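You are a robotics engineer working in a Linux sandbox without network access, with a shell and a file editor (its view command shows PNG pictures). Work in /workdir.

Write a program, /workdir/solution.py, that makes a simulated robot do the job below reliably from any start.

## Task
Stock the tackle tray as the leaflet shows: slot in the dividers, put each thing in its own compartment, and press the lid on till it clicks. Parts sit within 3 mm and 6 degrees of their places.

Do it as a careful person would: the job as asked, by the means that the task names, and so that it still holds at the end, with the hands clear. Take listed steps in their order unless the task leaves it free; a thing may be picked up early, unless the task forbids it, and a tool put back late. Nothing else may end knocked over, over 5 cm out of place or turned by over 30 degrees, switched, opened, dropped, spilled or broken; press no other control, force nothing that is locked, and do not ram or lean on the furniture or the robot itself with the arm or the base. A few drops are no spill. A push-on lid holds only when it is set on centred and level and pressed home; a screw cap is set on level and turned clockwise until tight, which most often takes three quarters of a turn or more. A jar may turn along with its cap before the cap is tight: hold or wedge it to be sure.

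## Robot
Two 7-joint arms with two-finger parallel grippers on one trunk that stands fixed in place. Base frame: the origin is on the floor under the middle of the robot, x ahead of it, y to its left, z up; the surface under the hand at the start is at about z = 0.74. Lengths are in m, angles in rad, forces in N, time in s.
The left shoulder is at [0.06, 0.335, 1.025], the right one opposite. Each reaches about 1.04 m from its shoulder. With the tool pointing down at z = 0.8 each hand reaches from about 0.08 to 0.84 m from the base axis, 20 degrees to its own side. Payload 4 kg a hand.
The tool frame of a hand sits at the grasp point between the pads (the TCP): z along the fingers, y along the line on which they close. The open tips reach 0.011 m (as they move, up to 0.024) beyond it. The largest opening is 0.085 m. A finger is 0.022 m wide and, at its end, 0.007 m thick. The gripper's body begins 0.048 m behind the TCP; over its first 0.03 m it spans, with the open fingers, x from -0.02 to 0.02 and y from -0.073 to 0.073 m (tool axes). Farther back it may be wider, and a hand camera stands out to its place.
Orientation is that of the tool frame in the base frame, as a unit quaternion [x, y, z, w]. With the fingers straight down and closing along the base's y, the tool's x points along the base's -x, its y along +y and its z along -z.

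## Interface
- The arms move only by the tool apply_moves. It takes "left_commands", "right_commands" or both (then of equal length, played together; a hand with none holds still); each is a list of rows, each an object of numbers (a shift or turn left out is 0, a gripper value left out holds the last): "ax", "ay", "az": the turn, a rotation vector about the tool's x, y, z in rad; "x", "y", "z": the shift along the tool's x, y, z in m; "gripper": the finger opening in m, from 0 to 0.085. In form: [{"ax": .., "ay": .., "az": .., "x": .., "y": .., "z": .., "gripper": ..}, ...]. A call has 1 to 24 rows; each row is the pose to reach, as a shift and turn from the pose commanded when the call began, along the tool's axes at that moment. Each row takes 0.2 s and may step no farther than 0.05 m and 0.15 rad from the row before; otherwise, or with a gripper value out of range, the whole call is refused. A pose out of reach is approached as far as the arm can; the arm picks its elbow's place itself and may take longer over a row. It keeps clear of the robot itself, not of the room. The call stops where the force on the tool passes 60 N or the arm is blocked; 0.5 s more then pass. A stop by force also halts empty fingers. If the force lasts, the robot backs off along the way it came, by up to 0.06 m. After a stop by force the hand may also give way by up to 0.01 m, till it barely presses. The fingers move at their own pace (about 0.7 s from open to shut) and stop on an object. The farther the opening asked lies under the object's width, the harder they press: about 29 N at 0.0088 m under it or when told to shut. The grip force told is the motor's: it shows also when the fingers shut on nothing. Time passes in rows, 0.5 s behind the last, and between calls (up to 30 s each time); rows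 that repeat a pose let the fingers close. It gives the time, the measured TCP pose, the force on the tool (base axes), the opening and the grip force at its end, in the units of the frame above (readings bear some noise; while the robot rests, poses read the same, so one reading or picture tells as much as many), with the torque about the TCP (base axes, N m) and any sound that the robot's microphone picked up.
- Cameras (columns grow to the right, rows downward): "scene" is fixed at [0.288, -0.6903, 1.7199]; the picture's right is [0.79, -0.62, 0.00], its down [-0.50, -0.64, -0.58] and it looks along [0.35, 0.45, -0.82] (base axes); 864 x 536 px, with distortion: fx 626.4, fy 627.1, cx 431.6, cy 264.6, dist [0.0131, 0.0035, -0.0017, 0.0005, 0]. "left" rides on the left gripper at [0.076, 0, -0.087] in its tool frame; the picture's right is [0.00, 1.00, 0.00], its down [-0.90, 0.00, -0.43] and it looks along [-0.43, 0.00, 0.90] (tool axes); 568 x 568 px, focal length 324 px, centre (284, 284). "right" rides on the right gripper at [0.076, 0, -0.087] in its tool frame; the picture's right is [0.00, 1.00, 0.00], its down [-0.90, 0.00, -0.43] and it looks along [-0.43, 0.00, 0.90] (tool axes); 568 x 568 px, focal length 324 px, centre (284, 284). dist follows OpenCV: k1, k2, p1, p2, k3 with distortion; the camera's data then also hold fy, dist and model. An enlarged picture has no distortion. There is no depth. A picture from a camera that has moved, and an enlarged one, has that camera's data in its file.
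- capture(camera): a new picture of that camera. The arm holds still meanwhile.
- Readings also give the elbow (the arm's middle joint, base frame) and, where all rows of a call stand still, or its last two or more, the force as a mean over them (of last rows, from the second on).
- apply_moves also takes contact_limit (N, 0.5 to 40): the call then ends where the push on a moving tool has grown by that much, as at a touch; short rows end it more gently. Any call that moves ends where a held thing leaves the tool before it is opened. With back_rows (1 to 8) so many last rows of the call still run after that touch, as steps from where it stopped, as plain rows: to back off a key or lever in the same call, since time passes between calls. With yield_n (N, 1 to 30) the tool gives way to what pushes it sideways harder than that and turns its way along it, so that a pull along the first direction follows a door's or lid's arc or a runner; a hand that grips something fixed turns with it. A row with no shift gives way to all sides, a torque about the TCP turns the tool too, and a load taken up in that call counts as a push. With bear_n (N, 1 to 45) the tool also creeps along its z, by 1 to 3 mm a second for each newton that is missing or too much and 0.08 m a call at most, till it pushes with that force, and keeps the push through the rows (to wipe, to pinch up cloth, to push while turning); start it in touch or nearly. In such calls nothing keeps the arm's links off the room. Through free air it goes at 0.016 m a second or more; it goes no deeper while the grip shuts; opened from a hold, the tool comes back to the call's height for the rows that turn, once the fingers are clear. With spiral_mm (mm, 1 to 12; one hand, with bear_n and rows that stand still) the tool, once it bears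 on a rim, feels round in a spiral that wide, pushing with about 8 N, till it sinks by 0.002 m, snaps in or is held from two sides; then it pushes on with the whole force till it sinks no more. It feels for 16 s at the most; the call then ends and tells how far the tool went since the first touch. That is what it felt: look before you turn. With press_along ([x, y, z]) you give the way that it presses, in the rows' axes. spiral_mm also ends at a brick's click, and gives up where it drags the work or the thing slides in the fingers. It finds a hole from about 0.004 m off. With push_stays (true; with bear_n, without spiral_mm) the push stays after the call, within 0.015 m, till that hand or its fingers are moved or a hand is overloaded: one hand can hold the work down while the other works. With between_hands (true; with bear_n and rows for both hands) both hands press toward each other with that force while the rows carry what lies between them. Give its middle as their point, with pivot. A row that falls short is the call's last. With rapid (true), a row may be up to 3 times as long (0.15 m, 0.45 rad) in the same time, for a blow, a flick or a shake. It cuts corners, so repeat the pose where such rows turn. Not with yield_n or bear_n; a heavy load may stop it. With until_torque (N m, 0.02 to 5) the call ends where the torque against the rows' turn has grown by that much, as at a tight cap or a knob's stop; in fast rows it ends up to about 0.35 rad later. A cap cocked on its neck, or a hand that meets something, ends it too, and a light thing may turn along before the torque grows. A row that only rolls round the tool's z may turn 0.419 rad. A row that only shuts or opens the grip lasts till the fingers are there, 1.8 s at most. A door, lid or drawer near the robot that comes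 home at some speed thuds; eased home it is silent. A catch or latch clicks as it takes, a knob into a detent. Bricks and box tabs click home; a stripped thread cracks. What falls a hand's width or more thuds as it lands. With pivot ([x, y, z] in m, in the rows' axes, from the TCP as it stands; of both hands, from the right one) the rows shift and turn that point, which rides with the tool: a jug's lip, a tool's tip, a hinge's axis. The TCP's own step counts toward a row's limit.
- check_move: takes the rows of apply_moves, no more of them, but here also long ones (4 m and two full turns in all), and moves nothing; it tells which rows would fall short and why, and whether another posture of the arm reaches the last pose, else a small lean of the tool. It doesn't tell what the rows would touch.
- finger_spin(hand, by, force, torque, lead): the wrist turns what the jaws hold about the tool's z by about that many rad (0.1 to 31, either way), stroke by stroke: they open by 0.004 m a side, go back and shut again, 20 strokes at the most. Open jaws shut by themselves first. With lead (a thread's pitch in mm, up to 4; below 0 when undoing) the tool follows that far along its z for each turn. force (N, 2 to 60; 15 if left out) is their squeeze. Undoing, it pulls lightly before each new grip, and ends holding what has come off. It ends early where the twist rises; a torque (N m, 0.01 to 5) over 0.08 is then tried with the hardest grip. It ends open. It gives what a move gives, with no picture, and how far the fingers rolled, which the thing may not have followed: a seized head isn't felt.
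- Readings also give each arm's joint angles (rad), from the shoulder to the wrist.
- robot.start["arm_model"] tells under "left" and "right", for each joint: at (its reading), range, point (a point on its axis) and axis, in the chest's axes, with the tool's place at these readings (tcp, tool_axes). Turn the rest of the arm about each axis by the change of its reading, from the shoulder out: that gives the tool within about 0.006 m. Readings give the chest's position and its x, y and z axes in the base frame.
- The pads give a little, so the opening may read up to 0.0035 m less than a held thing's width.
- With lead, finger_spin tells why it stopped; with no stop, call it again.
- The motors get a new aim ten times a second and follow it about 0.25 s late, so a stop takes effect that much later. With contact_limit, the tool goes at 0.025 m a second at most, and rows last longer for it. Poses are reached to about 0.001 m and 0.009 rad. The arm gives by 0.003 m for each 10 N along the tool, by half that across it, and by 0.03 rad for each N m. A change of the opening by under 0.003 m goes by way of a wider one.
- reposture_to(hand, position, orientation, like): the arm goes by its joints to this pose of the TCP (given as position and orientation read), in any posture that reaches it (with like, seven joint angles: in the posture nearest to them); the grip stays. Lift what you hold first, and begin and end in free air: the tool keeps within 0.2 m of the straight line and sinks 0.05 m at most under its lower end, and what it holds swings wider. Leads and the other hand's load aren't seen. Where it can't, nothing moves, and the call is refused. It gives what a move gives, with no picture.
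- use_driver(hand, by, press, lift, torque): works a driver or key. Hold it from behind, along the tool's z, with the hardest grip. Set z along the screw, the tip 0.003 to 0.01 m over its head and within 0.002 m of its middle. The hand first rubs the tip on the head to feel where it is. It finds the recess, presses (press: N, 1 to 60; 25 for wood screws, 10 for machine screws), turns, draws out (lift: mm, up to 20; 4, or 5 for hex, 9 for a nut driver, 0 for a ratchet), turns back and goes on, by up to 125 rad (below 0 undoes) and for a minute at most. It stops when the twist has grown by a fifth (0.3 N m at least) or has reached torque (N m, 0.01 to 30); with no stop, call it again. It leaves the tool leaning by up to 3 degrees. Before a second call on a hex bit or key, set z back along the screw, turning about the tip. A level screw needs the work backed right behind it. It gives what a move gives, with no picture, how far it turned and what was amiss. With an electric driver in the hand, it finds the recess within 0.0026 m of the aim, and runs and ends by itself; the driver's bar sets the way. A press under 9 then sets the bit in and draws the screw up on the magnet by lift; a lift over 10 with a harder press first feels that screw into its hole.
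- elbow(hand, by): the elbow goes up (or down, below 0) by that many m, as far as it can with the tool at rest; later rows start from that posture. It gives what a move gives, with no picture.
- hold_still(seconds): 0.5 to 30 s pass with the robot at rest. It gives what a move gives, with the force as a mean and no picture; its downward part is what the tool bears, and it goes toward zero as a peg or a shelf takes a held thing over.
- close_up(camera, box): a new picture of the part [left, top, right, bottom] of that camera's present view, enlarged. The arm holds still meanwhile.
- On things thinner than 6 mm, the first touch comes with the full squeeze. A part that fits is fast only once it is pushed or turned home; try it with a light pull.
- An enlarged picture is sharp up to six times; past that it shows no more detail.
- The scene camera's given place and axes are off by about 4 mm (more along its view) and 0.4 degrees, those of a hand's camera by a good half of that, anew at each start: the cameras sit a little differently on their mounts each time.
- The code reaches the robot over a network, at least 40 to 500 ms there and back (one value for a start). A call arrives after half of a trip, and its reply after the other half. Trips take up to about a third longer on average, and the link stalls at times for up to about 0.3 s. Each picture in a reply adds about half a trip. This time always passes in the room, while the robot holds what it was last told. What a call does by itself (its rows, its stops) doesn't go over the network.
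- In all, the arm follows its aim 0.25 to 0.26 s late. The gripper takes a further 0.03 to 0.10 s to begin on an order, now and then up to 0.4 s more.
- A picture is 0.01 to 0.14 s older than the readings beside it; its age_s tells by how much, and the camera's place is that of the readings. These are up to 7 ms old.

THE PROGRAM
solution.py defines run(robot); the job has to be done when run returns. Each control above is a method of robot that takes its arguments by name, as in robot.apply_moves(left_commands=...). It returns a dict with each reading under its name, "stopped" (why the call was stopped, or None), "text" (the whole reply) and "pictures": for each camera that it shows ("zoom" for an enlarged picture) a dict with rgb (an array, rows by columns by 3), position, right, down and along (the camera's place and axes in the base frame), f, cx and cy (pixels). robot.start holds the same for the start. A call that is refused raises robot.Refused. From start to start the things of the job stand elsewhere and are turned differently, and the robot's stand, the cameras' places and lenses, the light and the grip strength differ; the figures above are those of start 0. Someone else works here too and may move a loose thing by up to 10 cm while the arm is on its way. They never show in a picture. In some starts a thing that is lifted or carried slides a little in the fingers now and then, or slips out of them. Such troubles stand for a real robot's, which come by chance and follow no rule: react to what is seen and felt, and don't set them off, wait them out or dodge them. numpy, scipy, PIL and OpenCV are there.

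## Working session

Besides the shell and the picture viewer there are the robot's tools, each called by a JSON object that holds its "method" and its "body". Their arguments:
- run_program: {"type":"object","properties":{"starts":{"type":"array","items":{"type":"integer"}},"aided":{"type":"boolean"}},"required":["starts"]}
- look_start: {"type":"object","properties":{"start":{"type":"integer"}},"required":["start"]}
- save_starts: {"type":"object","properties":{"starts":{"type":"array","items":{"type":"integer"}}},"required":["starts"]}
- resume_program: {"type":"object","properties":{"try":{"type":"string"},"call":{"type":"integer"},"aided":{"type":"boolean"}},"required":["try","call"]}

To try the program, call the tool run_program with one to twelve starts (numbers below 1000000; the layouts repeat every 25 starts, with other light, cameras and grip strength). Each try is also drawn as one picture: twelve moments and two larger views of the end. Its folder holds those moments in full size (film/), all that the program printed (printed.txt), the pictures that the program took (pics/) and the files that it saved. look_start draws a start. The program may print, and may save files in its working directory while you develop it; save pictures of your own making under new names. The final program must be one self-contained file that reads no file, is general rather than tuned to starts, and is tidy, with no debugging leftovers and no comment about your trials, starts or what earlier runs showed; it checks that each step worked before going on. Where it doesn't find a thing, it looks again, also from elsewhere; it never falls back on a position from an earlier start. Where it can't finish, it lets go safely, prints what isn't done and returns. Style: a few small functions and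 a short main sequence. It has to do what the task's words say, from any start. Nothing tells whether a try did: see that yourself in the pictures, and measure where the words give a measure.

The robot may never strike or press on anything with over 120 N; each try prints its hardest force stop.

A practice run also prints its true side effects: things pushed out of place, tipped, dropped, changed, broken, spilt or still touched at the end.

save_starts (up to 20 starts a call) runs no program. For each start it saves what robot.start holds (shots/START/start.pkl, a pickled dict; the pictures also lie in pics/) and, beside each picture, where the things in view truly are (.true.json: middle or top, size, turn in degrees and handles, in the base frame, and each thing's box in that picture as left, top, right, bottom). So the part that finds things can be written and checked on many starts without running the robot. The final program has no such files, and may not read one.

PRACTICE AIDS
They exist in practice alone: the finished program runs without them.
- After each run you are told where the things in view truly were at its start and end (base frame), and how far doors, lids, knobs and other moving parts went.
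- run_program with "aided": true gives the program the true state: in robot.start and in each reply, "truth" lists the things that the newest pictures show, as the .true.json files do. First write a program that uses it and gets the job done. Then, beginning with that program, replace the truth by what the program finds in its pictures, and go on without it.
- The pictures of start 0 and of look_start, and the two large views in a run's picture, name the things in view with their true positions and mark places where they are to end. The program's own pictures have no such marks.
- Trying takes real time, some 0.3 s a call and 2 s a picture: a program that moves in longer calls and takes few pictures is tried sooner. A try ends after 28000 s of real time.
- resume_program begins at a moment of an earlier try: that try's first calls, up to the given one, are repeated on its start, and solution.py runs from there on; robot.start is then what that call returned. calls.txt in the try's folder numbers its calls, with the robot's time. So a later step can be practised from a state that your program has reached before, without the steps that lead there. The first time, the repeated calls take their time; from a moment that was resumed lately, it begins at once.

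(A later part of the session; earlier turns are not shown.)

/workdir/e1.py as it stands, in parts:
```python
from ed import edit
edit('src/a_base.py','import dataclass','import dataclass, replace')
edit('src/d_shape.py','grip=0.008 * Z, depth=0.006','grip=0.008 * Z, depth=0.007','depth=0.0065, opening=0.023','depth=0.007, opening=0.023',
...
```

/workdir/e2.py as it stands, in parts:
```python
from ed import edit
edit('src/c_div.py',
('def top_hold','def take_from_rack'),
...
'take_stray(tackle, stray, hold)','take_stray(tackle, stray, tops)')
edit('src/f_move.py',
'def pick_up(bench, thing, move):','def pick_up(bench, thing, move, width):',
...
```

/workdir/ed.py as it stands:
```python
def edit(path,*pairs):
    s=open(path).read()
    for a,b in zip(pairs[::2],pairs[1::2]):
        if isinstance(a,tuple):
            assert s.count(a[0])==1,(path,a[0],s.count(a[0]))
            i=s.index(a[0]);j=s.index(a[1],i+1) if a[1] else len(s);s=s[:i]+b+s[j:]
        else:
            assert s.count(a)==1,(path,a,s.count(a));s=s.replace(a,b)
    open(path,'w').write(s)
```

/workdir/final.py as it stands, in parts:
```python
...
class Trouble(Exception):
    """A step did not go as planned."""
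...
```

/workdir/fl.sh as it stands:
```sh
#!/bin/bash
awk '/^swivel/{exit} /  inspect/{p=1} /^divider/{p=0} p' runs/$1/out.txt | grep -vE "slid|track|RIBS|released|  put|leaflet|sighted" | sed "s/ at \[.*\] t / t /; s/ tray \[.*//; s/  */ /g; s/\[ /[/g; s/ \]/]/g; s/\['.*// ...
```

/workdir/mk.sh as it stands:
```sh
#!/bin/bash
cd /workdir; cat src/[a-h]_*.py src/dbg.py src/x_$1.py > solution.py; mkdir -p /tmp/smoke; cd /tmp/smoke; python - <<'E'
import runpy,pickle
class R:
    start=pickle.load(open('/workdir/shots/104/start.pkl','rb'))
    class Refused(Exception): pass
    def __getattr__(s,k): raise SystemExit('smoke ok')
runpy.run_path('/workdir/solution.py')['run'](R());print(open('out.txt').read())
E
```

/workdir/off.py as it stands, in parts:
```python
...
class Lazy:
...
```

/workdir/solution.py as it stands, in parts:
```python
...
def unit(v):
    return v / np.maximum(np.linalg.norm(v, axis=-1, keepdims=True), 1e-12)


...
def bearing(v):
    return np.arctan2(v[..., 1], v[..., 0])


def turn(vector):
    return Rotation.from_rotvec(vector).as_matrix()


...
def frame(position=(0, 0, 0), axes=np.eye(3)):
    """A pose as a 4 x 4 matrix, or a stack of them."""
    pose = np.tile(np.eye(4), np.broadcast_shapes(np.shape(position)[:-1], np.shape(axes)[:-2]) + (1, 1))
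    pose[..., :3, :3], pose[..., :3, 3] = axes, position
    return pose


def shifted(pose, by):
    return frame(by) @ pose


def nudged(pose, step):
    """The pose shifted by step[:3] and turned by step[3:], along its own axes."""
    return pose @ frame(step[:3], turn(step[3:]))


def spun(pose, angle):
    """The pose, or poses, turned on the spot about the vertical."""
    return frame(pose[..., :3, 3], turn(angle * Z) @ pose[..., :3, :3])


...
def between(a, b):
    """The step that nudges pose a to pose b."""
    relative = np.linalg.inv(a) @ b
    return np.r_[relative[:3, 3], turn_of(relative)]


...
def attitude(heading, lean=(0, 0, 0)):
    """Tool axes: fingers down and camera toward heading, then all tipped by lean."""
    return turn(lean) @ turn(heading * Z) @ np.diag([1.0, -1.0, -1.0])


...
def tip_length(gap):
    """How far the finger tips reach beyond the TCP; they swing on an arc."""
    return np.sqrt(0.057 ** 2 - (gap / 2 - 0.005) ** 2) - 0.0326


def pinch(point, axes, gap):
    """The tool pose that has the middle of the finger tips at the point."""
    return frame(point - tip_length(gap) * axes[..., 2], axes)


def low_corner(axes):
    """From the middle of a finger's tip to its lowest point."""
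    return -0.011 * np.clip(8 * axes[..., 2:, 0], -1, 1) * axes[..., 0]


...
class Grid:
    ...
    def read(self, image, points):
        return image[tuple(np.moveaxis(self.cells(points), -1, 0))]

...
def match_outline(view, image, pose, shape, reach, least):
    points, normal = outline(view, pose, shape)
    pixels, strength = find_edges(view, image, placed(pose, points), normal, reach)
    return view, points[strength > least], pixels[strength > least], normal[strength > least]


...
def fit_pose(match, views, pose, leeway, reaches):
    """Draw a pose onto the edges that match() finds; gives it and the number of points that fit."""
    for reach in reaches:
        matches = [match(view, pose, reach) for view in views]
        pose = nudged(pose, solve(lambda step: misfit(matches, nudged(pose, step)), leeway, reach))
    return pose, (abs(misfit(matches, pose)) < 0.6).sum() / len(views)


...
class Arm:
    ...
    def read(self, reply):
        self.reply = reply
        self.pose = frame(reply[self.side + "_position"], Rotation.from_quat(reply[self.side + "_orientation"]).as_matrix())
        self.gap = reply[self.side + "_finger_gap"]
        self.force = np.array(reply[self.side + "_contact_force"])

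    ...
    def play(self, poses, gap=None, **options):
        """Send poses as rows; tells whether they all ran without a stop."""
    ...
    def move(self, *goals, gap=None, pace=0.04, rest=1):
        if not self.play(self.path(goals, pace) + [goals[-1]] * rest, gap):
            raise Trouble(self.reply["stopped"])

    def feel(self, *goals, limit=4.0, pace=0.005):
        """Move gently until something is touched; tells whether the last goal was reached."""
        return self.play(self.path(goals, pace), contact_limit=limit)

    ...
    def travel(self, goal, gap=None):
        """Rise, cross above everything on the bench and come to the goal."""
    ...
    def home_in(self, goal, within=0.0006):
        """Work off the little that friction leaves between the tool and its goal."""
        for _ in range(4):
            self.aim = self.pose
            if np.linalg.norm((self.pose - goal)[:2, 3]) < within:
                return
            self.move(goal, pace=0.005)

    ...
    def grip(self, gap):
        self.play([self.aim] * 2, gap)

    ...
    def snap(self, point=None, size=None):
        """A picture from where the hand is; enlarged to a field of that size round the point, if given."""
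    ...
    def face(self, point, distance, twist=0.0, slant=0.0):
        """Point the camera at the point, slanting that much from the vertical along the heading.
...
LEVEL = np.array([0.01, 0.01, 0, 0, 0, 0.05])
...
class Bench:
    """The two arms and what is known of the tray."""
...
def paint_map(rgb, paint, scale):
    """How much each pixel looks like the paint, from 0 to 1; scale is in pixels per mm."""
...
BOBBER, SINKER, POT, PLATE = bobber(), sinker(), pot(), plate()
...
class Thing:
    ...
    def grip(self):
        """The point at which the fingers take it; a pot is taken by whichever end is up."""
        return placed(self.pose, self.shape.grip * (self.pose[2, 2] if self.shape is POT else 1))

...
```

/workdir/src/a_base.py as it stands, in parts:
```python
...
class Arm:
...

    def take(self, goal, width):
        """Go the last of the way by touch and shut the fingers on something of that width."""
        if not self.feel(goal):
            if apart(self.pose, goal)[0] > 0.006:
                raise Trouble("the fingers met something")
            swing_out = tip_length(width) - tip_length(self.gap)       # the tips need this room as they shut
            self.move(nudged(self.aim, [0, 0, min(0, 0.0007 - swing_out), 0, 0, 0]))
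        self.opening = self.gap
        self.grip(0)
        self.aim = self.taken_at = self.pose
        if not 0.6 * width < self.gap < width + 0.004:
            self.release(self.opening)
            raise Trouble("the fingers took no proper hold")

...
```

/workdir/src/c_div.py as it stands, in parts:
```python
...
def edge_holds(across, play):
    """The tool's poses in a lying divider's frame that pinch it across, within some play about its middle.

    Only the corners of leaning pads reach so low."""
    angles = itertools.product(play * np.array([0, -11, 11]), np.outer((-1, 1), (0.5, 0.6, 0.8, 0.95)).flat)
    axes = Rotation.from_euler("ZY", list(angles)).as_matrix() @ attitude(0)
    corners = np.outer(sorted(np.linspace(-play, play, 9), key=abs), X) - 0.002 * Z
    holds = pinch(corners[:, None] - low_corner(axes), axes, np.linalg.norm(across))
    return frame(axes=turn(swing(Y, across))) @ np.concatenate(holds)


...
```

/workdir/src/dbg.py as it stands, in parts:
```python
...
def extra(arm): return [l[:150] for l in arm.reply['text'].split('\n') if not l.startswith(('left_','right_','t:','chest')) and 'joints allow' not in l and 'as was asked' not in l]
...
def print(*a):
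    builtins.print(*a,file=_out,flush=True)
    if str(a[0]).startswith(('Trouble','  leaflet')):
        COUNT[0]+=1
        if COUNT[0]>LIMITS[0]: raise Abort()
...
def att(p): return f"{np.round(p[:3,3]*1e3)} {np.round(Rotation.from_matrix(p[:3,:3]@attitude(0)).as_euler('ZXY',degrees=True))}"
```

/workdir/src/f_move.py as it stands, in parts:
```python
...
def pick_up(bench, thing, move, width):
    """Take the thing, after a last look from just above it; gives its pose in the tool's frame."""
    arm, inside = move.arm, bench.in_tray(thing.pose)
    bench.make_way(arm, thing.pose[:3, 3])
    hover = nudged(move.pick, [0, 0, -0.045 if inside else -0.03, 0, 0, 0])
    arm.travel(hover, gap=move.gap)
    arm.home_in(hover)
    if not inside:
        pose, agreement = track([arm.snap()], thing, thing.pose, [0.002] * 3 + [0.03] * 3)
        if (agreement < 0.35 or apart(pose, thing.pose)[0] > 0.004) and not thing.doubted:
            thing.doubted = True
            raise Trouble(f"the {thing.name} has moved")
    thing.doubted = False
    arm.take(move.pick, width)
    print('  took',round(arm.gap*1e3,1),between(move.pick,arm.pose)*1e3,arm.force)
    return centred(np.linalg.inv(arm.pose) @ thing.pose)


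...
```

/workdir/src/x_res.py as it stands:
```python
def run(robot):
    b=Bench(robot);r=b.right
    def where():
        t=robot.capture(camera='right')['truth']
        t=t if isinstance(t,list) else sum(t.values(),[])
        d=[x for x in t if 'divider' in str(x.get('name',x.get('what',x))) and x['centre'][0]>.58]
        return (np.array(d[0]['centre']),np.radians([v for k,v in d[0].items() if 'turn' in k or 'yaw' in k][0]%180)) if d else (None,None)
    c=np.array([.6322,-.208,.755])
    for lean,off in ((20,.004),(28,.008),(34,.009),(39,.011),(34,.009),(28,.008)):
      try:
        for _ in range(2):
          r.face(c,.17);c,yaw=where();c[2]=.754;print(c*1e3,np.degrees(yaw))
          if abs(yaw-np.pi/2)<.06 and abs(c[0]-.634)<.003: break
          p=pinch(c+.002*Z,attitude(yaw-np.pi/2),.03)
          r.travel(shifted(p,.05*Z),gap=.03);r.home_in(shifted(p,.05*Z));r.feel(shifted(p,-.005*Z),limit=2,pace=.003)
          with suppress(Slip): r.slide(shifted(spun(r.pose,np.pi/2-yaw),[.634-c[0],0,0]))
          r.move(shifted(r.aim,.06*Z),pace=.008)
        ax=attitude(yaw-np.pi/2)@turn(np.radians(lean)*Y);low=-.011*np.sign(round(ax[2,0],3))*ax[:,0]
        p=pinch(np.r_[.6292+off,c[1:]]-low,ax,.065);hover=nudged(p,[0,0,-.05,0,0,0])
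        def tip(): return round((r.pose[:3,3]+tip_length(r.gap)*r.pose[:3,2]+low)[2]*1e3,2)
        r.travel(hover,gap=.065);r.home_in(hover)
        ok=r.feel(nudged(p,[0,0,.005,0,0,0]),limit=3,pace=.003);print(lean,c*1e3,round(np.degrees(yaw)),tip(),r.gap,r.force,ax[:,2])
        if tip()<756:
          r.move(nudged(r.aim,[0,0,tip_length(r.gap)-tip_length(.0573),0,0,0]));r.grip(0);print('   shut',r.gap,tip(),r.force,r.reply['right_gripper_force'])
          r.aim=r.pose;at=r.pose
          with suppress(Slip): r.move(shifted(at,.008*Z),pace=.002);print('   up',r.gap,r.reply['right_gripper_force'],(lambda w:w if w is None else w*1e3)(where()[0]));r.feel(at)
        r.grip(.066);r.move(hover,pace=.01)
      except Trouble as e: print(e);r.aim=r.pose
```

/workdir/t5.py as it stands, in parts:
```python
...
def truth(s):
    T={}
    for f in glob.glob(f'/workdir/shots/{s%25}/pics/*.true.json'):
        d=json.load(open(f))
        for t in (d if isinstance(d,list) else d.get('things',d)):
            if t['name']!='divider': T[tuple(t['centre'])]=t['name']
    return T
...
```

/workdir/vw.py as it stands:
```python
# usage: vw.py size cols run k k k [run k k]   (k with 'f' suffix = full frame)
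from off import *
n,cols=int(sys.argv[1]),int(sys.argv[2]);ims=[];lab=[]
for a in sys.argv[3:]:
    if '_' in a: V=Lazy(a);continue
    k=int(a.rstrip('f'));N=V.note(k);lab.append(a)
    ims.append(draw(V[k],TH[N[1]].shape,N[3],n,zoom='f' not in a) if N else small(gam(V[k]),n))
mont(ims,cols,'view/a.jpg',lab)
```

{"method": "resume_program", "body": {"try": "036_start211", "call": 37}}

```text
start 211: the program ran to its end; ended at 302 s after 93 calls; force stops 0; side effects: none; picture: runs/037_start211/film.png
truly, at the start (base frame, m): divider middle [0.52, -0.004, 0.767], turned 0.0 degrees; divider middle [0.52, -0.04, 0.767], turned 0.0 degrees; divider middle [0.52, -0.076, 0.767], turned 0.0 degrees; divider middle [0.52, -0.112, 0.767], turned 0.0 degrees; divider middle [0.52, -0.148, 0.767], turned 0.0 degrees; divider middle [0.52, -0.184, 0.767], turned 0.0 degrees; divider middle [0.52, -0.22, 0.767], turned 0.0 degrees; divider middle [0.52, -0.256, 0.767], turned 0.0 degrees; blue minnow lure middle [0.831, 0.114, 0.753], turned 154.0 degrees; pink minnow lure middle [0.639, 0.293, 0.748], turned -157.0 degrees; red crankbait middle [0.502, 0.307, 0.749], turned 46.0 degrees; yellow crankbait middle [0.711, 0.169, 0.759], turned 96.0 degrees; green crankbait middle [0.519, 0.087, 0.759], turned -170.0 degrees; round bobber middle [0.447, 0.316, 0.753], turned -69.0 degrees; round bobber middle [0.438, -0.014, 0.754], turned 94.0 degrees; bell sinker middle [0.772, 0.056, 0.762], turned 81.0 degrees
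truly, at the end (base frame, m): divider middle [0.637, -0.042, 0.755], turned 58.0 degrees; divider middle [0.52, -0.04, 0.767], turned 0.0 degrees; divider middle [0.52, -0.076, 0.767], turned 0.0 degrees; divider middle [0.52, -0.112, 0.767], turned 0.0 degrees; divider middle [0.52, -0.148, 0.767], turned 0.0 degrees; divider middle [0.52, -0.184, 0.767], turned 0.0 degrees; divider middle [0.52, -0.22, 0.767], turned 0.0 degrees; divider middle [0.52, -0.256, 0.767], turned 0.0 degrees; blue minnow lure middle [0.831, 0.114, 0.753], turned 154.0 degrees; pink minnow lure middle [0.639, 0.293, 0.748], turned -157.0 degrees; yellow crankbait middle [0.711, 0.169, 0.759], turned 96.0 degrees; green crankbait middle [0.519, 0.087, 0.759], turned -170.0 degrees; round bobber middle [0.438, -0.014, 0.754], turned 94.0 degrees; bell sinker middle [0.772, 0.056, 0.762], turned 81.0 degrees; bell sinker middle [0.646, 0.141, 0.762], turned -110.0 degrees; split shot pot middle [0.589, 0.109, 0.761], turned -73.0 degrees
```

```bash
cd /workdir && ./fl.sh 037_start211; grep -E "released|check" runs/037_start211/out.txt; python vw.py 500 2 037_start211 13f 14f
```

```text
 inspect right [13, 14] [628.8 -62.5 754.9] [0.19 -0.13 61.5] tilt 0
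 fallen 46.8 0.0573 [612 -53 773] [152 0 50]
 lift 4.7 0.06662799711832856 [630 -62 773] [2 0 -29]
Trouble: the fingers took no proper hold t 224.9
 inspect right [25, 26] [633 -58.2 755] [-0 0.01 57.7] tilt 0
 fallen 46.7 0.0573 [616 -48 773] [148 -0 50]
 lift 4.6 0.06662799711832856 [635 -58 773] [178 0 29]
Trouble: the fingers took no proper hold t 280.5
False
END wall 477 cpu 54 apply 64/270 captu 17/32 close 12/23
  check 11 None
  released 0.0731 0.0732
  check 23 None
  released 0.0737 0.0745
```

View /workdir/view/a.jpg

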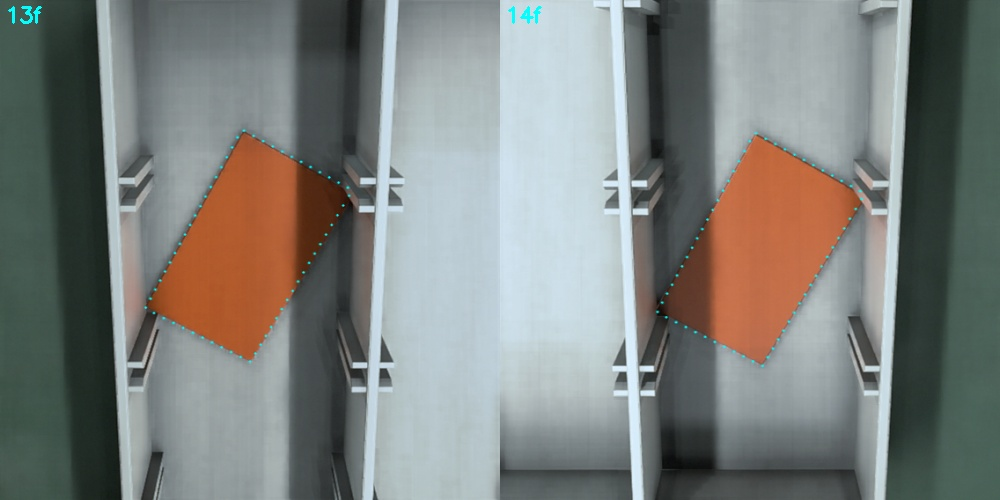

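```bash
cd /workdir && python - <<'E'
from off import *
V=Lazy('037_start211');v=V[13];print(repr(between(v.given,v.pose).tolist()),v.cast.tolist())
open('src/x_res.py','w').write(f'''
def run(robot):
    b=Bench(robot);r=b.right;r.mount=np.array({between(v.given,v.pose).tolist()});r.cast=np.float32({v.cast.tolist()})
    pose=frame((.6288,-.0625,.755),turn(1.06*Z))
    def where(pose):
        r.face(pose[:3,3],.15);v=r.snap()
        for _ in range(2): pose,n=fit_pose(lambda v,p,reach:match_outline(v,paint_map(v.rgb,'peach',1),p,PLATE.hull,reach,.1),[v],pose,LEVEL*[1,1,1,1,1,3],(.015,.006,.002))
        return pose
    for lean,skew,off,sq in ((32,7,0,.004),(32,0,0,.003),(0,0,0,.003),(0,25,0,.003),(32,7,-.002,.004),(20,14,0,.004),(36,4,-.001,.004),(32,7,0,1)):
      try:
        pose=where(pose);c=pose[:3,3]-.001*Z;yaw=bearing(pose[:,0])
        head=yaw+np.arctan2(34,57.3)-np.radians(skew)-np.pi/2;w=.0573/np.cos(np.arctan2(34,57.3)-np.radians(skew))
        ax=attitude(head)@turn(np.radians(lean)*Y);low=low_corner(ax)
        p=pinch(c+off*unit(low*[1,1,0])-low,ax,.073);hover=nudged(p,[0,0,-.045,0,0,0])
        def tip(): return (r.pose[:3,3]+tip_length(r.gap)*r.pose[:3,2]+low-c)*1e3
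        r.travel(hover,gap=.073);r.home_in(hover)
        ok=r.feel(nudged(p,[0,0,.003,0,0,0]),limit=3,pace=.003);print('probe',lean,skew,off,sq,c*1e3,round(np.degrees(yaw),1),round(w*1e3,1),tip(),r.force)
        if tip()[2]<2:
          r.move(nudged(r.aim,[0,0,.0007+tip_length(r.gap)-tip_length(w),0,0,0]));r.grip(max(0,w-sq));print('   shut',r.gap,tip(),r.force,r.reply['right_gripper_force'])
          r.aim=r.pose;at=r.pose
          with suppress(Slip):
            r.move(shifted(at,.008*Z),pace=.002)
            t=robot.capture(camera='right')['truth'];t=t if isinstance(t,list) else sum(t.values(),[])
            print('   up',r.gap,r.reply['right_gripper_force'],[(x['centre'],x.get('tilt')) for x in t if 'divider' in x['name'] and x['centre'][0]>.58]);r.feel(at)
        r.grip(.074);r.move(hover,pace=.01)
      except Trouble as e: print(e);r.aim=r.pose
''')
E
cat src/[a-h]_*.py src/dbg.py src/x_res.py > solution.py
```

```text
[-0.0006725922600989698, -0.0018183483067893413, 0.0029355995398412382, 0.0019051259207235704, 0.001495799290628094, -0.0006650431917373733] [1.1331243515014648, 0.9877091646194458, 0.8791664838790894]
```

{"method": "resume_program", "body": {"try": "036_start211", "call": 37, "aided": true}}

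```text
start 211: the program ran to its end; ended at 231 s after 89 calls; force stops 0; side effects: none; picture: runs/038_start211/film.png
truly, at the start (base frame, m): divider middle [0.52, -0.004, 0.767], turned 0.0 degrees; divider middle [0.52, -0.04, 0.767], turned 0.0 degrees; divider middle [0.52, -0.076, 0.767], turned 0.0 degrees; divider middle [0.52, -0.112, 0.767], turned 0.0 degrees; divider middle [0.52, -0.148, 0.767], turned 0.0 degrees; divider middle [0.52, -0.184, 0.767], turned 0.0 degrees; divider middle [0.52, -0.22, 0.767], turned 0.0 degrees; divider middle [0.52, -0.256, 0.767], turned 0.0 degrees; blue minnow lure middle [0.831, 0.114, 0.753], turned 154.0 degrees; pink minnow lure middle [0.639, 0.293, 0.748], turned -157.0 degrees; red crankbait middle [0.502, 0.307, 0.749], turned 46.0 degrees; yellow crankbait middle [0.711, 0.169, 0.759], turned 96.0 degrees; green crankbait middle [0.519, 0.087, 0.759], turned -170.0 degrees; round bobber middle [0.447, 0.316, 0.753], turned -69.0 degrees; round bobber middle [0.438, -0.014, 0.754], turned 94.0 degrees; bell sinker middle [0.772, 0.056, 0.762], turned 81.0 degrees
truly, at the end (base frame, m): divider middle [0.629, -0.065, 0.755], turned 60.0 degrees; divider middle [0.52, -0.04, 0.767], turned 0.0 degrees; divider middle [0.52, -0.076, 0.767], turned 0.0 degrees; divider middle [0.52, -0.112, 0.767], turned 0.0 degrees; divider middle [0.52, -0.148, 0.767], turned 0.0 degrees; divider middle [0.52, -0.184, 0.767], turned 0.0 degrees; divider middle [0.52, -0.22, 0.767], turned 0.0 degrees; divider middle [0.52, -0.256, 0.767], turned 0.0 degrees; blue minnow lure middle [0.831, 0.114, 0.753], turned 154.0 degrees; pink minnow lure middle [0.639, 0.293, 0.748], turned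 -157.0 degrees; red crankbait middle [0.502, 0.307, 0.749], turned 46.0 degrees; yellow crankbait middle [0.711, 0.169, 0.759], turned 96.0 degrees; green crankbait middle [0.519, 0.087, 0.759], turned -170.0 degrees; round bobber middle [0.447, 0.316, 0.753], turned -69.0 degrees; round bobber middle [0.438, -0.014, 0.754], turned 94.0 degrees; bell sinker middle [0.772, 0.056, 0.762], turned 81.0 degrees
```

```bash
cd /workdir; cat runs/038*/out.txt | sed 's/  */ /g'
```

```text
probe 32 7 0 0.004 [629.18 -62.71 754. ] 60.4 62.6 [-2.88 0.82 3.2 ] [ 0.2 -0.6 0.4]
probe 32 0 0 0.003 [627.83 -62.21 754. ] 60.2 66.6 [1.79 0.39 0.42] [ 0.1 -0.2 -0.7]
 shut 0.0619 [ 3.64 0.7 -0.03] [ 0.5 -0.9 3. ] 1.4
 up 0.064 0.1 [([0.627, -0.063, 0.755], 90)]
probe 0 0 0 0.003 [626.7 -62.49 754. ] 60.8 66.6 [ 0.23 -0.01 0.53] [-0.4 -0.2 1. ]
 shut 0.0643 [ 1.13 -0.31 1.18] [-0.1 -0.6 2.8] 1.2
 up 0.0641 0.1 [([0.627, -0.062, 0.755], 90)]
probe 0 25 0 0.003 [626.95 -62.07 754. ] 61.3 57.6 [-0.82 -0.84 0.49] [ 0.2 -0.3 0.2]
 shut 0.0554 [ 0.04 -0.51 1.92] [-0.3 -0.6 3.7] 0.1
 up 0.0554 0.0 [([0.627, -0.062, 0.755], 90)]
probe 32 7 -0.002 0.004 [626.97 -62.09 754. ] 61.0 62.6 [ 2.06 -0.8 0.11] [-0.4 -0.6 0.9]
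what was held slipped out
probe 20 14 0 0.004 [628.88 -62.01 754. ] 60.9 59.8 [0.77 1.37 0.19] [0.2 0.1 1. ]
 shut 0.0588 [1.16 0.58 0.97] [ 0.9 -0.4 2.6] 4.8
probe 36 4 -0.001 0.004 [630.64 -65.11 754. ] 60.7 64.1 [-2.51 1.52 3.58] [-0.3 0. 0.3]
probe 32 7 0 1 [628.27 -65.43 754. ] 61.0 62.6 [0.36 0.5 0.36] [ 1.5 -0.3 0.7]
 shut 0.0 [5.92 0.41 1.33] [-0.8 -1. 9.8] 20.1
 up 0.0 20.4 [([0.629, -0.066, 0.755], 90)]
```

```bash
cd /workdir && python - <<'E'
s=open('src/x_res.py').read()
s=s[:s.index('    for lean,skew')]+'''    for n in (4,8,14,22,32):
      try:
        pose=where(pose);c=pose[:3,3]+.001*Z;yaw=bearing(pose[:,0]);print('probe',n,c*1e3,round(np.degrees(yaw),1))
        if yaw>1.3: break
        p=pinch(c,attitude(yaw-np.pi/2+.26),.04);hover=shifted(p,.045*Z)
        r.travel(hover,gap=.04);r.home_in(hover);r.feel(shifted(p,-.005*Z),limit=2,pace=.003);print((r.pose-p)[:3,3]*1e3)
        with suppress(Slip):
            path=r.path([spun(r.aim,.52)],.002)
            r.play(([r.aim]*6+path+path[-1:]*2)[:24],bear_n=n);r.aim=r.pose;print(att(r.pose),r.force,r.reply['right_torque'],r.gap,extra(r))
            r.move(shifted(r.aim,.05*Z),pace=.01)
        t=robot.capture(camera='right')['truth'];t=t if isinstance(t,list) else sum(t.values(),[])
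        d=[(x['centre'],x.get('yaw')) for x in t if 'divider' in x['name'] and x['centre'][0]>.58];print(d)
        if d and d[0][1]>72: break
      except Trouble as e: print(e);r.aim=r.pose
'''
open('src/x_res.py','w').write(s)
E
cat src/[a-h]_*.py src/dbg.py src/x_res.py > solution.py
```

```text
(no output)
```

{"method": "resume_program", "body": {"try": "036_start211", "call": 37, "aided": true}}

```text
start 211: the program ran to its end; ended at 177 s after 50 calls; force stops 0; side effects: none; picture: runs/039_start211/film.png
truly, at the start (base frame, m): divider middle [0.52, -0.004, 0.767], turned 0.0 degrees; divider middle [0.52, -0.04, 0.767], turned 0.0 degrees; divider middle [0.52, -0.076, 0.767], turned 0.0 degrees; divider middle [0.52, -0.112, 0.767], turned 0.0 degrees; divider middle [0.52, -0.148, 0.767], turned 0.0 degrees; divider middle [0.52, -0.184, 0.767], turned 0.0 degrees; divider middle [0.52, -0.22, 0.767], turned 0.0 degrees; divider middle [0.52, -0.256, 0.767], turned 0.0 degrees; blue minnow lure middle [0.831, 0.114, 0.753], turned 154.0 degrees; pink minnow lure middle [0.639, 0.293, 0.748], turned -157.0 degrees; red crankbait middle [0.502, 0.307, 0.749], turned 46.0 degrees; yellow crankbait middle [0.711, 0.169, 0.759], turned 96.0 degrees; green crankbait middle [0.519, 0.087, 0.759], turned -170.0 degrees; round bobber middle [0.447, 0.316, 0.753], turned -69.0 degrees; round bobber middle [0.438, -0.014, 0.754], turned 94.0 degrees; bell sinker middle [0.772, 0.056, 0.762], turned 81.0 degrees
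truly, at the end (base frame, m): divider middle [0.624, -0.067, 0.755], turned 63.0 degrees; divider middle [0.52, -0.04, 0.767], turned 0.0 degrees; divider middle [0.52, -0.076, 0.767], turned 0.0 degrees; divider middle [0.52, -0.112, 0.767], turned 0.0 degrees; divider middle [0.52, -0.148, 0.767], turned 0.0 degrees; divider middle [0.52, -0.184, 0.767], turned 0.0 degrees; divider middle [0.52, -0.22, 0.767], turned 0.0 degrees; divider middle [0.52, -0.256, 0.767], turned 0.0 degrees; blue minnow lure middle [0.831, 0.114, 0.753], turned 154.0 degrees; pink minnow lure middle [0.639, 0.293, 0.748], turned -157.0 degrees; red crankbait middle [0.502, 0.307, 0.749], turned 46.0 degrees; yellow crankbait middle [0.711, 0.169, 0.759], turned 96.0 degrees; green crankbait middle [0.519, 0.087, 0.759], turned -170.0 degrees; round bobber middle [0.447, 0.316, 0.753], turned -69.0 degrees; round bobber middle [0.438, -0.014, 0.754], turned 94.0 degrees; bell sinker middle [0.646, 0.141, 0.762], turned -110.0 degrees
```

```bash
cd /workdir; cat runs/039*/out.txt | sed 's/  */ /g'
```

```text
probe 4 [629.21 -62.41 756. ] 60.2
[-0.61 -0.39 -0.09]
[629. -62. 778.] [15. -0. -0.] [0.9 0.9 3.3] [0.04, -0.05, -0.06] 0.0405 []
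[([0.629, -0.063, 0.755], 62.0)]
probe 8 [629.6 -62.67 756. ] 61.5
[ 0.5 -0.63 -0.09]
[632. -62. 778.] [16. 0. -1.] [-0.8 0.3 7.3] [-0.02, 0.06, -0.1] 0.0406 []
[([0.63, -0.063, 0.755], 62.0)]
probe 14 [629.84 -62.78 756. ] 61.4
[-0.14 -0.42 -0.09]
[634. -60. 778.] [16. 0. -1.] [ 1.7 1.3 13.8] [0.09, 0.04, -0.19] 0.0403 []
[([0.629, -0.064, 0.755], 61.0)]
probe 22 [628.59 -63.69 756. ] 61.4
[-0.19 -0.31 -0.09]
[634. -61. 777.] [16. 1. -1.] [-0.5 0.5 21.9] [0.11, 0.14, -0.21] 0.0424 []
[([0.627, -0.065, 0.755], 62.0)]
probe 32 [626.59 -64.98 756. ] 62.1
[1.01 0.18 0.11]
[634. -59. 775.] [16. 0. -1.] [-0.3 1.5 31.8] [0.01, 0.2, -0.23] 0.0455 []
[([0.624, -0.067, 0.755], 63.0)]
```

```bash
cd /workdir && python - <<'E'
s=open('src/x_res.py').read()
s=s[:s.index('    for n in (4,8')]+'''    def truth():
        t=robot.capture(camera='right')['truth'];t=t if isinstance(t,list) else sum(t.values(),[])
        return [(x['centre'],x.get('yaw'),x.get('tilt')) for x in t if 'divider' in x['name'] and x['centre'][0]>.58]
    for lean,skew,off,sq in ((27,2,.0015,.005),(27,2,.0005,.008),(27,6,0,.006),(23,10,0,.006),(20,14,0,.008),(14,20,0,.006),(30,3,.0005,.005),(27,2,.001,1),(23,10,0,1)):
      try:
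        pose=where(pose);c=pose[:3,3]-.001*Z;yaw=bearing(pose[:,0])
        head=yaw+np.arctan2(34,57.3)-np.radians(skew)-np.pi/2;w=.0573/np.cos(np.arctan2(34,57.3)-np.radians(skew))
        ax=attitude(head)@turn(np.radians(lean)*Y);low=low_corner(ax);g=w+.006
        p=pinch(c+off*unit(low*[1,1,0])-low,ax,g);hover=nudged(p,[0,0,-.045,0,0,0])
        def tip(): return (r.pose[:3,3]+tip_length(r.gap)*r.pose[:3,2]+low-c)*1e3
        r.travel(hover,gap=g);r.home_in(hover);near=nudged(p,[0,0,-.005,0,0,0])
        if r.feel(near,limit=3,pace=.003): r.home_in(near,.0005)
        ok=r.feel(shifted(p,-.003*Z),limit=2,pace=.001);print('probe',lean,skew,off,sq,c*1e3,round(np.degrees(yaw),1),round(w*1e3,1),tip(),r.force)
        if tip()[2]<2:
          at=r.pose
          try:
            r.grip(max(0,w-sq));print('   shut',r.gap,tip(),r.force,r.reply['right_gripper_force'])
            r.aim=at=r.pose
            r.move(shifted(at,.01*Z),pace=.002)
          except Slip: print('   slip',tip())
          print('   up',r.gap,r.reply['right_gripper_force'],truth())
          with suppress(Slip): r.feel(at)
        r.grip(g);r.move(hover,pace=.01)
      except Trouble as e: print(e);r.aim=r.pose
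'''
open('src/x_res.py','w').write(s)
E
cat src/[a-h]_*.py src/dbg.py src/x_res.py > solution.py
```

```text
(no output)
```

{"method": "resume_program", "body": {"try": "036_start211", "call": 37, "aided": true}}

```text
start 211: the program ran to its end; ended at 275 s after 124 calls; force stops 0; side effects: none; picture: runs/040_start211/film.png
truly, at the start (base frame, m): divider middle [0.52, -0.004, 0.767], turned 0.0 degrees; divider middle [0.52, -0.04, 0.767], turned 0.0 degrees; divider middle [0.52, -0.076, 0.767], turned 0.0 degrees; divider middle [0.52, -0.112, 0.767], turned 0.0 degrees; divider middle [0.52, -0.148, 0.767], turned 0.0 degrees; divider middle [0.52, -0.184, 0.767], turned 0.0 degrees; divider middle [0.52, -0.22, 0.767], turned 0.0 degrees; divider middle [0.52, -0.256, 0.767], turned 0.0 degrees; blue minnow lure middle [0.831, 0.114, 0.753], turned 154.0 degrees; pink minnow lure middle [0.639, 0.293, 0.748], turned -157.0 degrees; red crankbait middle [0.502, 0.307, 0.749], turned 46.0 degrees; yellow crankbait middle [0.711, 0.169, 0.759], turned 96.0 degrees; green crankbait middle [0.519, 0.087, 0.759], turned -170.0 degrees; round bobber middle [0.447, 0.316, 0.753], turned -69.0 degrees; round bobber middle [0.438, -0.014, 0.754], turned 94.0 degrees; bell sinker middle [0.772, 0.056, 0.762], turned 81.0 degrees
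truly, at the end (base frame, m): divider middle [0.651, -0.039, 0.755], turned 56.0 degrees; divider middle [0.52, -0.04, 0.767], turned 0.0 degrees; divider middle [0.52, -0.076, 0.767], turned 0.0 degrees; divider middle [0.52, -0.112, 0.767], turned 0.0 degrees; divider middle [0.52, -0.148, 0.767], turned 0.0 degrees; divider middle [0.52, -0.184, 0.767], turned 0.0 degrees; divider middle [0.52, -0.22, 0.767], turned 0.0 degrees; divider middle [0.52, -0.256, 0.767], turned 0.0 degrees; blue minnow lure middle [0.831, 0.114, 0.753], turned 154.0 degrees; pink minnow lure middle [0.639, 0.293, 0.748], turned -157.0 degrees; red crankbait middle [0.502, 0.307, 0.749], turned 46.0 degrees; green crankbait middle [0.519, 0.087, 0.759], turned -170.0 degrees; round bobber middle [0.447, 0.316, 0.753], turned -69.0 degrees; round bobber middle [0.438, -0.014, 0.754], turned 94.0 degrees; bell sinker middle [0.772, 0.056, 0.762], turned 81.0 degrees; split shot pot middle [0.589, 0.109, 0.761], turned -73.0 degrees
```

```bash
cd /workdir; cat runs/040*/out.txt | sed 's/  */ /g'
```

```text
probe 27 2 0.0015 0.005 [629.21 -62.41 754. ] 60.2 65.3 [-2.27 0.21 0.34] [-0.4 -0.4 0.4]
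 shut 0.0606 [0.03 1. 0.57] [0.7 0. 4.7] 1.6
 slip [-1.08 -0.5 1.03]
 up 0.0601 0.1 [([0.632, -0.061, 0.755], 60.0, 90)]
probe 27 2 0.0005 0.008 [632.27 -60.52 754. ] 59.8 65.3 [-1.94 0.21 0.17] [ 0.9 -0.2 0.1]
 shut 0.0585 [1. 1.11 1.12] [-0.3 -1.3 5.7] 3.4
 slip [ 0.15 -0.03 2.06]
 up 0.057 0.2 [([0.635, -0.057, 0.755], 59.0, 90)]
probe 27 6 0 0.006 [635.31 -56.67 754. ] 58.2 63.1 [-0.54 0.52 0.34] [-0.6 0.6 0.3]
 shut 0.0586 [1.24 0.5 1.28] [-1.8 -0.2 4.7] 4.0
 slip [ 0.81 -0.43 2.2 ]
 up 0.0574 0.0 [([0.637, -0.056, 0.755], 59.0, 90)]
probe 23 10 0 0.006 [636.77 -55.55 754. ] 58.6 61.2 [-0.41 0.27 0.26] [-0.7 -0.1 0.7]
 shut 0.056 [0.94 0.98 1.83] [-0.9 0.7 4.8] 2.6
 slip [-0.53 -0.67 2.45]
 up 0.0552 0.1 [([0.638, -0.055, 0.755], 59.0, 90)]
probe 20 14 0 0.008 [637.6 -54.11 754. ] 58.4 59.8 [-2.29 0.45 0.46] [ 0.1 -0.1 1.4]
 shut 0.0528 [-0.28 -0.13 1.56] [-0.5 -1.1 5.4] 2.7
 up 0.0521 0.1 [([0.639, -0.054, 0.755], 59.0, 90)]
probe 14 20 0 0.006 [639.12 -53.6 754. ] 58.7 58.3 [-1.63 0.66 4.96] [ 0.7 -0.5 -0.9]
probe 30 3 0.0005 0.005 [641.58 -54.16 754. ] 58.2 64.7 [-2.15 -0.17 0.27] [-0.2 0.2 1. ]
 shut 0.0633 [-0.13 0.08 0.68] [-1.3 -0.7 4.3] 8.1
 slip [-0.14 -0.24 2.3 ]
 up 0.0602 0.4 [([0.643, -0.057, 0.756], 58.0, 90)]
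probe 27 2 0.001 1 [643.63 -56.78 754. ] 58.3 65.3 [-2.6 0.09 0.1 ] [ 0.4 0.6 -0.2]
 shut 0.0002 [4.94 0.5 1.5 ] [ 1.1 -0.3 9.7] 6.0
 slip [ 0.84 -1.16 2.15]
 up 0.0002 24.3 [([0.655, -0.039, 0.755], 55.0, 90)]
probe 23 10 0 1 [639.75 -55.11 754. ] 55.3 61.2 [-14.16 4.31 36.18] [0.8 0.1 0.8]
```

```bash
cd /workdir && python - <<'E'
import re
s=open('src/x_res.py').read()
s=re.sub(r"for lean,skew,off,sq in .*:\n","for lean,skew,off,sq in ((33,1,0,.005),(35,0,-.0005,.005),(33,3,-.0005,.004),(38,0,-.002,.006),(35,1,0,.008),(34,1,0,1)):\n",s)
s=s.replace("            r.grip(max(0,w-sq))","            r.move(shifted(r.aim,.001*Z));r.grip(max(0,w-sq))")
open('src/x_res.py','w').write(s)
E
cat src/[a-h]_*.py src/dbg.py src/x_res.py > solution.py
```

```text
(no output)
```

{"method": "resume_program", "body": {"try": "036_start211", "call": 37, "aided": true}}

```text
start 211: the program ran to its end; ended at 219 s after 87 calls; force stops 0; side effects: none; picture: runs/041_start211/film.png
truly, at the start (base frame, m): divider middle [0.52, -0.004, 0.767], turned 0.0 degrees; divider middle [0.52, -0.04, 0.767], turned 0.0 degrees; divider middle [0.52, -0.076, 0.767], turned 0.0 degrees; divider middle [0.52, -0.112, 0.767], turned 0.0 degrees; divider middle [0.52, -0.148, 0.767], turned 0.0 degrees; divider middle [0.52, -0.184, 0.767], turned 0.0 degrees; divider middle [0.52, -0.22, 0.767], turned 0.0 degrees; divider middle [0.52, -0.256, 0.767], turned 0.0 degrees; blue minnow lure middle [0.831, 0.114, 0.753], turned 154.0 degrees; pink minnow lure middle [0.639, 0.293, 0.748], turned -157.0 degrees; red crankbait middle [0.502, 0.307, 0.749], turned 46.0 degrees; yellow crankbait middle [0.711, 0.169, 0.759], turned 96.0 degrees; green crankbait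 middle [0.519, 0.087, 0.759], turned -170.0 degrees; round bobber middle [0.447, 0.316, 0.753], turned -69.0 degrees; round bobber middle [0.438, -0.014, 0.754], turned 94.0 degrees; bell sinker middle [0.772, 0.056, 0.762], turned 81.0 degrees
truly, at the end (base frame, m): divider middle [0.626, -0.06, 0.755], turned 61.0 degrees; divider middle [0.52, -0.04, 0.767], turned 0.0 degrees; divider middle [0.52, -0.076, 0.767], turned 0.0 degrees; divider middle [0.52, -0.112, 0.767], turned 0.0 degrees; divider middle [0.52, -0.148, 0.767], turned 0.0 degrees; divider middle [0.52, -0.184, 0.767], turned 0.0 degrees; divider middle [0.52, -0.22, 0.767], turned 0.0 degrees; divider middle [0.52, -0.256, 0.767], turned 0.0 degrees; blue minnow lure middle [0.831, 0.114, 0.753], turned 154.0 degrees; pink minnow lure middle [0.639, 0.293, 0.748], turned -157.0 degrees; red crankbait middle [0.502, 0.307, 0.749], turned 46.0 degrees; yellow crankbait middle [0.711, 0.169, 0.759], turned 96.0 degrees; green crankbait middle [0.519, 0.087, 0.759], turned -170.0 degrees; round bobber middle [0.447, 0.316, 0.753], turned -69.0 degrees; round bobber middle [0.438, -0.014, 0.754], turned 94.0 degrees; bell sinker middle [0.772, 0.056, 0.762], turned 81.0 degrees
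```

```bash
cd /workdir; cat runs/041*/out.txt | sed 's/  */ /g'
```

```text
probe 33 1 0 0.005 [629.21 -62.41 754. ] 60.2 66.0 [-1.01 -0.99 0.13] [-0.6 0.4 -0.1]
 shut 0.0647 [-0.38 -0.01 0.29] [-0.2 -0.7 2.6] 7.9
 up 0.0646 7.8 [([0.631, -0.063, 0.763], 60.0, 90)]
probe 35 0 -0.0005 0.005 [629.62 -61.83 754. ] 60.4 66.6 [-0.06 0.23 0.66] [1.1 0.4 0.7]
 shut 0.065 [0.16 0.47 0.16] [ 0. -0.3 0.3] 7.9
 slip [0.8 0.67 2.38]
 up 0.0614 0.0 [([0.629, -0.063, 0.755], 61.0, 90)]
probe 33 3 -0.0005 0.004 [628.42 -62.08 754. ] 60.3 64.7 [ 0.28 -0.66 0.48] [-0.3 -0.1 1. ]
 shut 0.0616 [ 2.13 -0.72 1.35] [-0.2 -1.2 2.9] 2.7
 up 0.0608 0.0 [([0.629, -0.061, 0.755], 61.0, 90)]
probe 38 0 -0.002 0.006 [629.06 -60.51 754. ] 60.0 66.6 [-1.04 0.35 4.59] [0.5 0.2 0.5]
probe 35 1 0 0.008 [628.52 -60.25 754. ] 60.1 66.0 [-1.79 -0.07 1.92] [ 1.2 -0.1 0.1]
 shut 0.0647 [-0.64 -0.16 0.83] [0.9 0. 1. ] 17.9
 up 0.0647 17.6 [([0.628, -0.061, 0.764], 60.0, 90)]
probe 34 1 0 1 [627.26 -60.45 754. ] 60.2 66.0 [-1. 0.13 0.34] [ 0.3 -0.5 0.6]
 shut 0.0652 [-0.01 -0.58 0.34] [-0.6 -0.9 2.1] 29.2
 up 0.0652 29.1 [([0.627, -0.06, 0.765], 61.0, 90)]
```

```bash
cd /workdir && python - <<'E'
from ed import edit
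edit('src/c_div.py',"(0.5, 0.6, 0.8, 0.95)","(0.58, 0.68, 0.8, 0.95)")
edit('src/f_move.py',"""            raise Trouble(f"the {thing.name} has moved")
""","""            raise Trouble(f"the {thing.name} has moved")
    elif arm.feel(near):
        arm.home_in(near)
""","    hover = nudged(move.pick, [0, 0, -0.045 if inside else -0.03, 0, 0, 0])\n",
"    hover, near = (move.pick @ frame(-short * Z) for short in (0.045 if inside else 0.03, 0.008))\n")
E
./mk.sh one
```

```text
smoke ok
```

{"method": "resume_program", "body": {"try": "036_start211", "call": 37}}

```text
start 211: the program ran to its end; ended at 309 s after 92 calls; force stops 0; side effects: none; picture: runs/042_start211/film.png
truly, at the start (base frame, m): divider middle [0.52, -0.004, 0.767], turned 0.0 degrees; divider middle [0.52, -0.04, 0.767], turned 0.0 degrees; divider middle [0.52, -0.076, 0.767], turned 0.0 degrees; divider middle [0.52, -0.112, 0.767], turned 0.0 degrees; divider middle [0.52, -0.148, 0.767], turned 0.0 degrees; divider middle [0.52, -0.184, 0.767], turned 0.0 degrees; divider middle [0.52, -0.22, 0.767], turned 0.0 degrees; divider middle [0.52, -0.256, 0.767], turned 0.0 degrees; blue minnow lure middle [0.831, 0.114, 0.753], turned 154.0 degrees; pink minnow lure middle [0.639, 0.293, 0.748], turned -157.0 degrees; red crankbait middle [0.502, 0.307, 0.749], turned 46.0 degrees; yellow crankbait middle [0.711, 0.169, 0.759], turned 96.0 degrees; green crankbait middle [0.519, 0.087, 0.759], turned -170.0 degrees; round bobber middle [0.447, 0.316, 0.753], turned -69.0 degrees; round bobber middle [0.438, -0.014, 0.754], turned 94.0 degrees; bell sinker middle [0.772, 0.056, 0.762], turned 81.0 degrees
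truly, at the end (base frame, m): divider middle [0.631, -0.054, 0.755], turned 63.0 degrees; divider middle [0.52, -0.04, 0.767], turned 0.0 degrees; divider middle [0.52, -0.076, 0.767], turned 0.0 degrees; divider middle [0.52, -0.112, 0.767], turned 0.0 degrees; divider middle [0.52, -0.148, 0.767], turned 0.0 degrees; divider middle [0.52, -0.184, 0.767], turned 0.0 degrees; divider middle [0.52, -0.22, 0.767], turned 0.0 degrees; divider middle [0.52, -0.256, 0.767], turned 0.0 degrees; blue minnow lure middle [0.831, 0.114, 0.753], turned 154.0 degrees; pink minnow lure middle [0.639, 0.293, 0.748], turned -157.0 degrees; yellow crankbait middle [0.711, 0.169, 0.759], turned 96.0 degrees; green crankbait middle [0.519, 0.087, 0.759], turned -170.0 degrees; round bobber middle [0.447, 0.316, 0.753], turned -69.0 degrees; round bobber middle [0.438, -0.014, 0.754], turned 94.0 degrees; bell sinker middle [0.772, 0.056, 0.762], turned 81.0 degrees; bell sinker middle [0.646, 0.141, 0.762], turned -110.0 degrees
```

```bash
cd /workdir; ./fl.sh 042_start211
```

```text
 inspect right [13, 14] [628.9 -62.6 754.4] [0.22 -0.17 60.3] tilt 0
 fallen 47.4 0.0573 [612 -53 772] [150 -0 50]
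 lift 5.8 0.06662799711832856 [629 -63 772] [-179 0 33]
Trouble: the fingers took no proper hold t 229.5
 inspect right [25, 26] [631.4 -53.5 754.8] [0.11 0.03 60.9] tilt 0
 fallen 46.9 0.0573 [614 -44 773] [151 -0 50]
 lift 5.3 0.06662799711832856 [631 -53 773] [-178 0 33]
Trouble: the fingers took no proper hold t 288.4
False
END wall 331 cpu 59 apply 63/225 captu 17/27 close 12/19
```

```bash
cd /workdir && python - <<'E'
from ed import edit
edit('src/a_base.py',"    def take(self, goal, width):","    def take(self, goal, width, **care):",
"        if not self.feel(goal):\n            if apart","        if not self.feel(goal, **care):\n            print('  touched',(self.pose-goal)[:3,3]*1e3,self.force,self.gap)\n            if apart",
"        self.aim = self.taken_at = self.pose\n","        self.aim = self.taken_at = self.pose\n        if care: print('  shut',(self.pose-goal)[:3,3]*1e3,self.force,self.gap)\n")
edit('src/f_move.py',"    arm.take(move.pick, width)\n","    arm.take(move.pick, width, **dict(limit=2, pace=0.001) if thing.shape is PLATE else {})\n")
E
./mk.sh one
```

```text
smoke ok
```

{"method": "resume_program", "body": {"try": "036_start211", "call": 37}}

```text
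start 211: the program ran to its end; ended at 250 s after 67 calls; force stops 0; side effects: none; picture: runs/043_start211/film.png
truly, at the start (base frame, m): divider middle [0.52, -0.004, 0.767], turned 0.0 degrees; divider middle [0.52, -0.04, 0.767], turned 0.0 degrees; divider middle [0.52, -0.076, 0.767], turned 0.0 degrees; divider middle [0.52, -0.112, 0.767], turned 0.0 degrees; divider middle [0.52, -0.148, 0.767], turned 0.0 degrees; divider middle [0.52, -0.184, 0.767], turned 0.0 degrees; divider middle [0.52, -0.22, 0.767], turned 0.0 degrees; divider middle [0.52, -0.256, 0.767], turned 0.0 degrees; blue minnow lure middle [0.831, 0.114, 0.753], turned 154.0 degrees; pink minnow lure middle [0.639, 0.293, 0.748], turned -157.0 degrees; red crankbait middle [0.502, 0.307, 0.749], turned 46.0 degrees; yellow crankbait middle [0.711, 0.169, 0.759], turned 96.0 degrees; green crankbait middle [0.519, 0.087, 0.759], turned -170.0 degrees; round bobber middle [0.447, 0.316, 0.753], turned -69.0 degrees; round bobber middle [0.438, -0.014, 0.754], turned 94.0 degrees; bell sinker middle [0.772, 0.056, 0.762], turned 81.0 degrees
truly, at the end (base frame, m): divider middle [0.636, -0.033, 0.755], turned 60.0 degrees; divider middle [0.52, -0.04, 0.767], turned 0.0 degrees; divider middle [0.52, -0.076, 0.767], turned 0.0 degrees; divider middle [0.52, -0.112, 0.767], turned 0.0 degrees; divider middle [0.52, -0.148, 0.767], turned 0.0 degrees; divider middle [0.52, -0.184, 0.767], turned 0.0 degrees; divider middle [0.52, -0.22, 0.767], turned 0.0 degrees; divider middle [0.52, -0.256, 0.767], turned 0.0 degrees; blue minnow lure middle [0.831, 0.114, 0.753], turned 154.0 degrees; pink minnow lure middle [0.639, 0.293, 0.748], turned -157.0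 degrees; red crankbait middle [0.502, 0.307, 0.749], turned 46.0 degrees; yellow crankbait middle [0.711, 0.169, 0.759], turned 96.0 degrees; green crankbait middle [0.519, 0.087, 0.759], turned -170.0 degrees; round bobber middle [0.447, 0.316, 0.753], turned -69.0 degrees; round bobber middle [0.438, -0.014, 0.754], turned 94.0 degrees; bell sinker middle [0.772, 0.056, 0.762], turned 81.0 degrees
```

```bash
cd /workdir; ./fl.sh 043_start211
```

```text
 inspect right [13, 14] [629.1 -62.6 755] [-0.03 -0.01 60.7] tilt 0
 fallen 46.7 0.0573 [612 -53 773] [151 0 50]
 lift 5.1 0.06662799711832856 [629 -63 773] [-179 0 33]
 touched [-0.19 0.53 1.2] [0 0.3 0.5] 0.073
Trouble: what was held slipped out t 227.6
Trouble: what was held slipped out t 232.2
False
END wall 279 cpu 47 apply 44/190 captu 13/24 close 10/17
```

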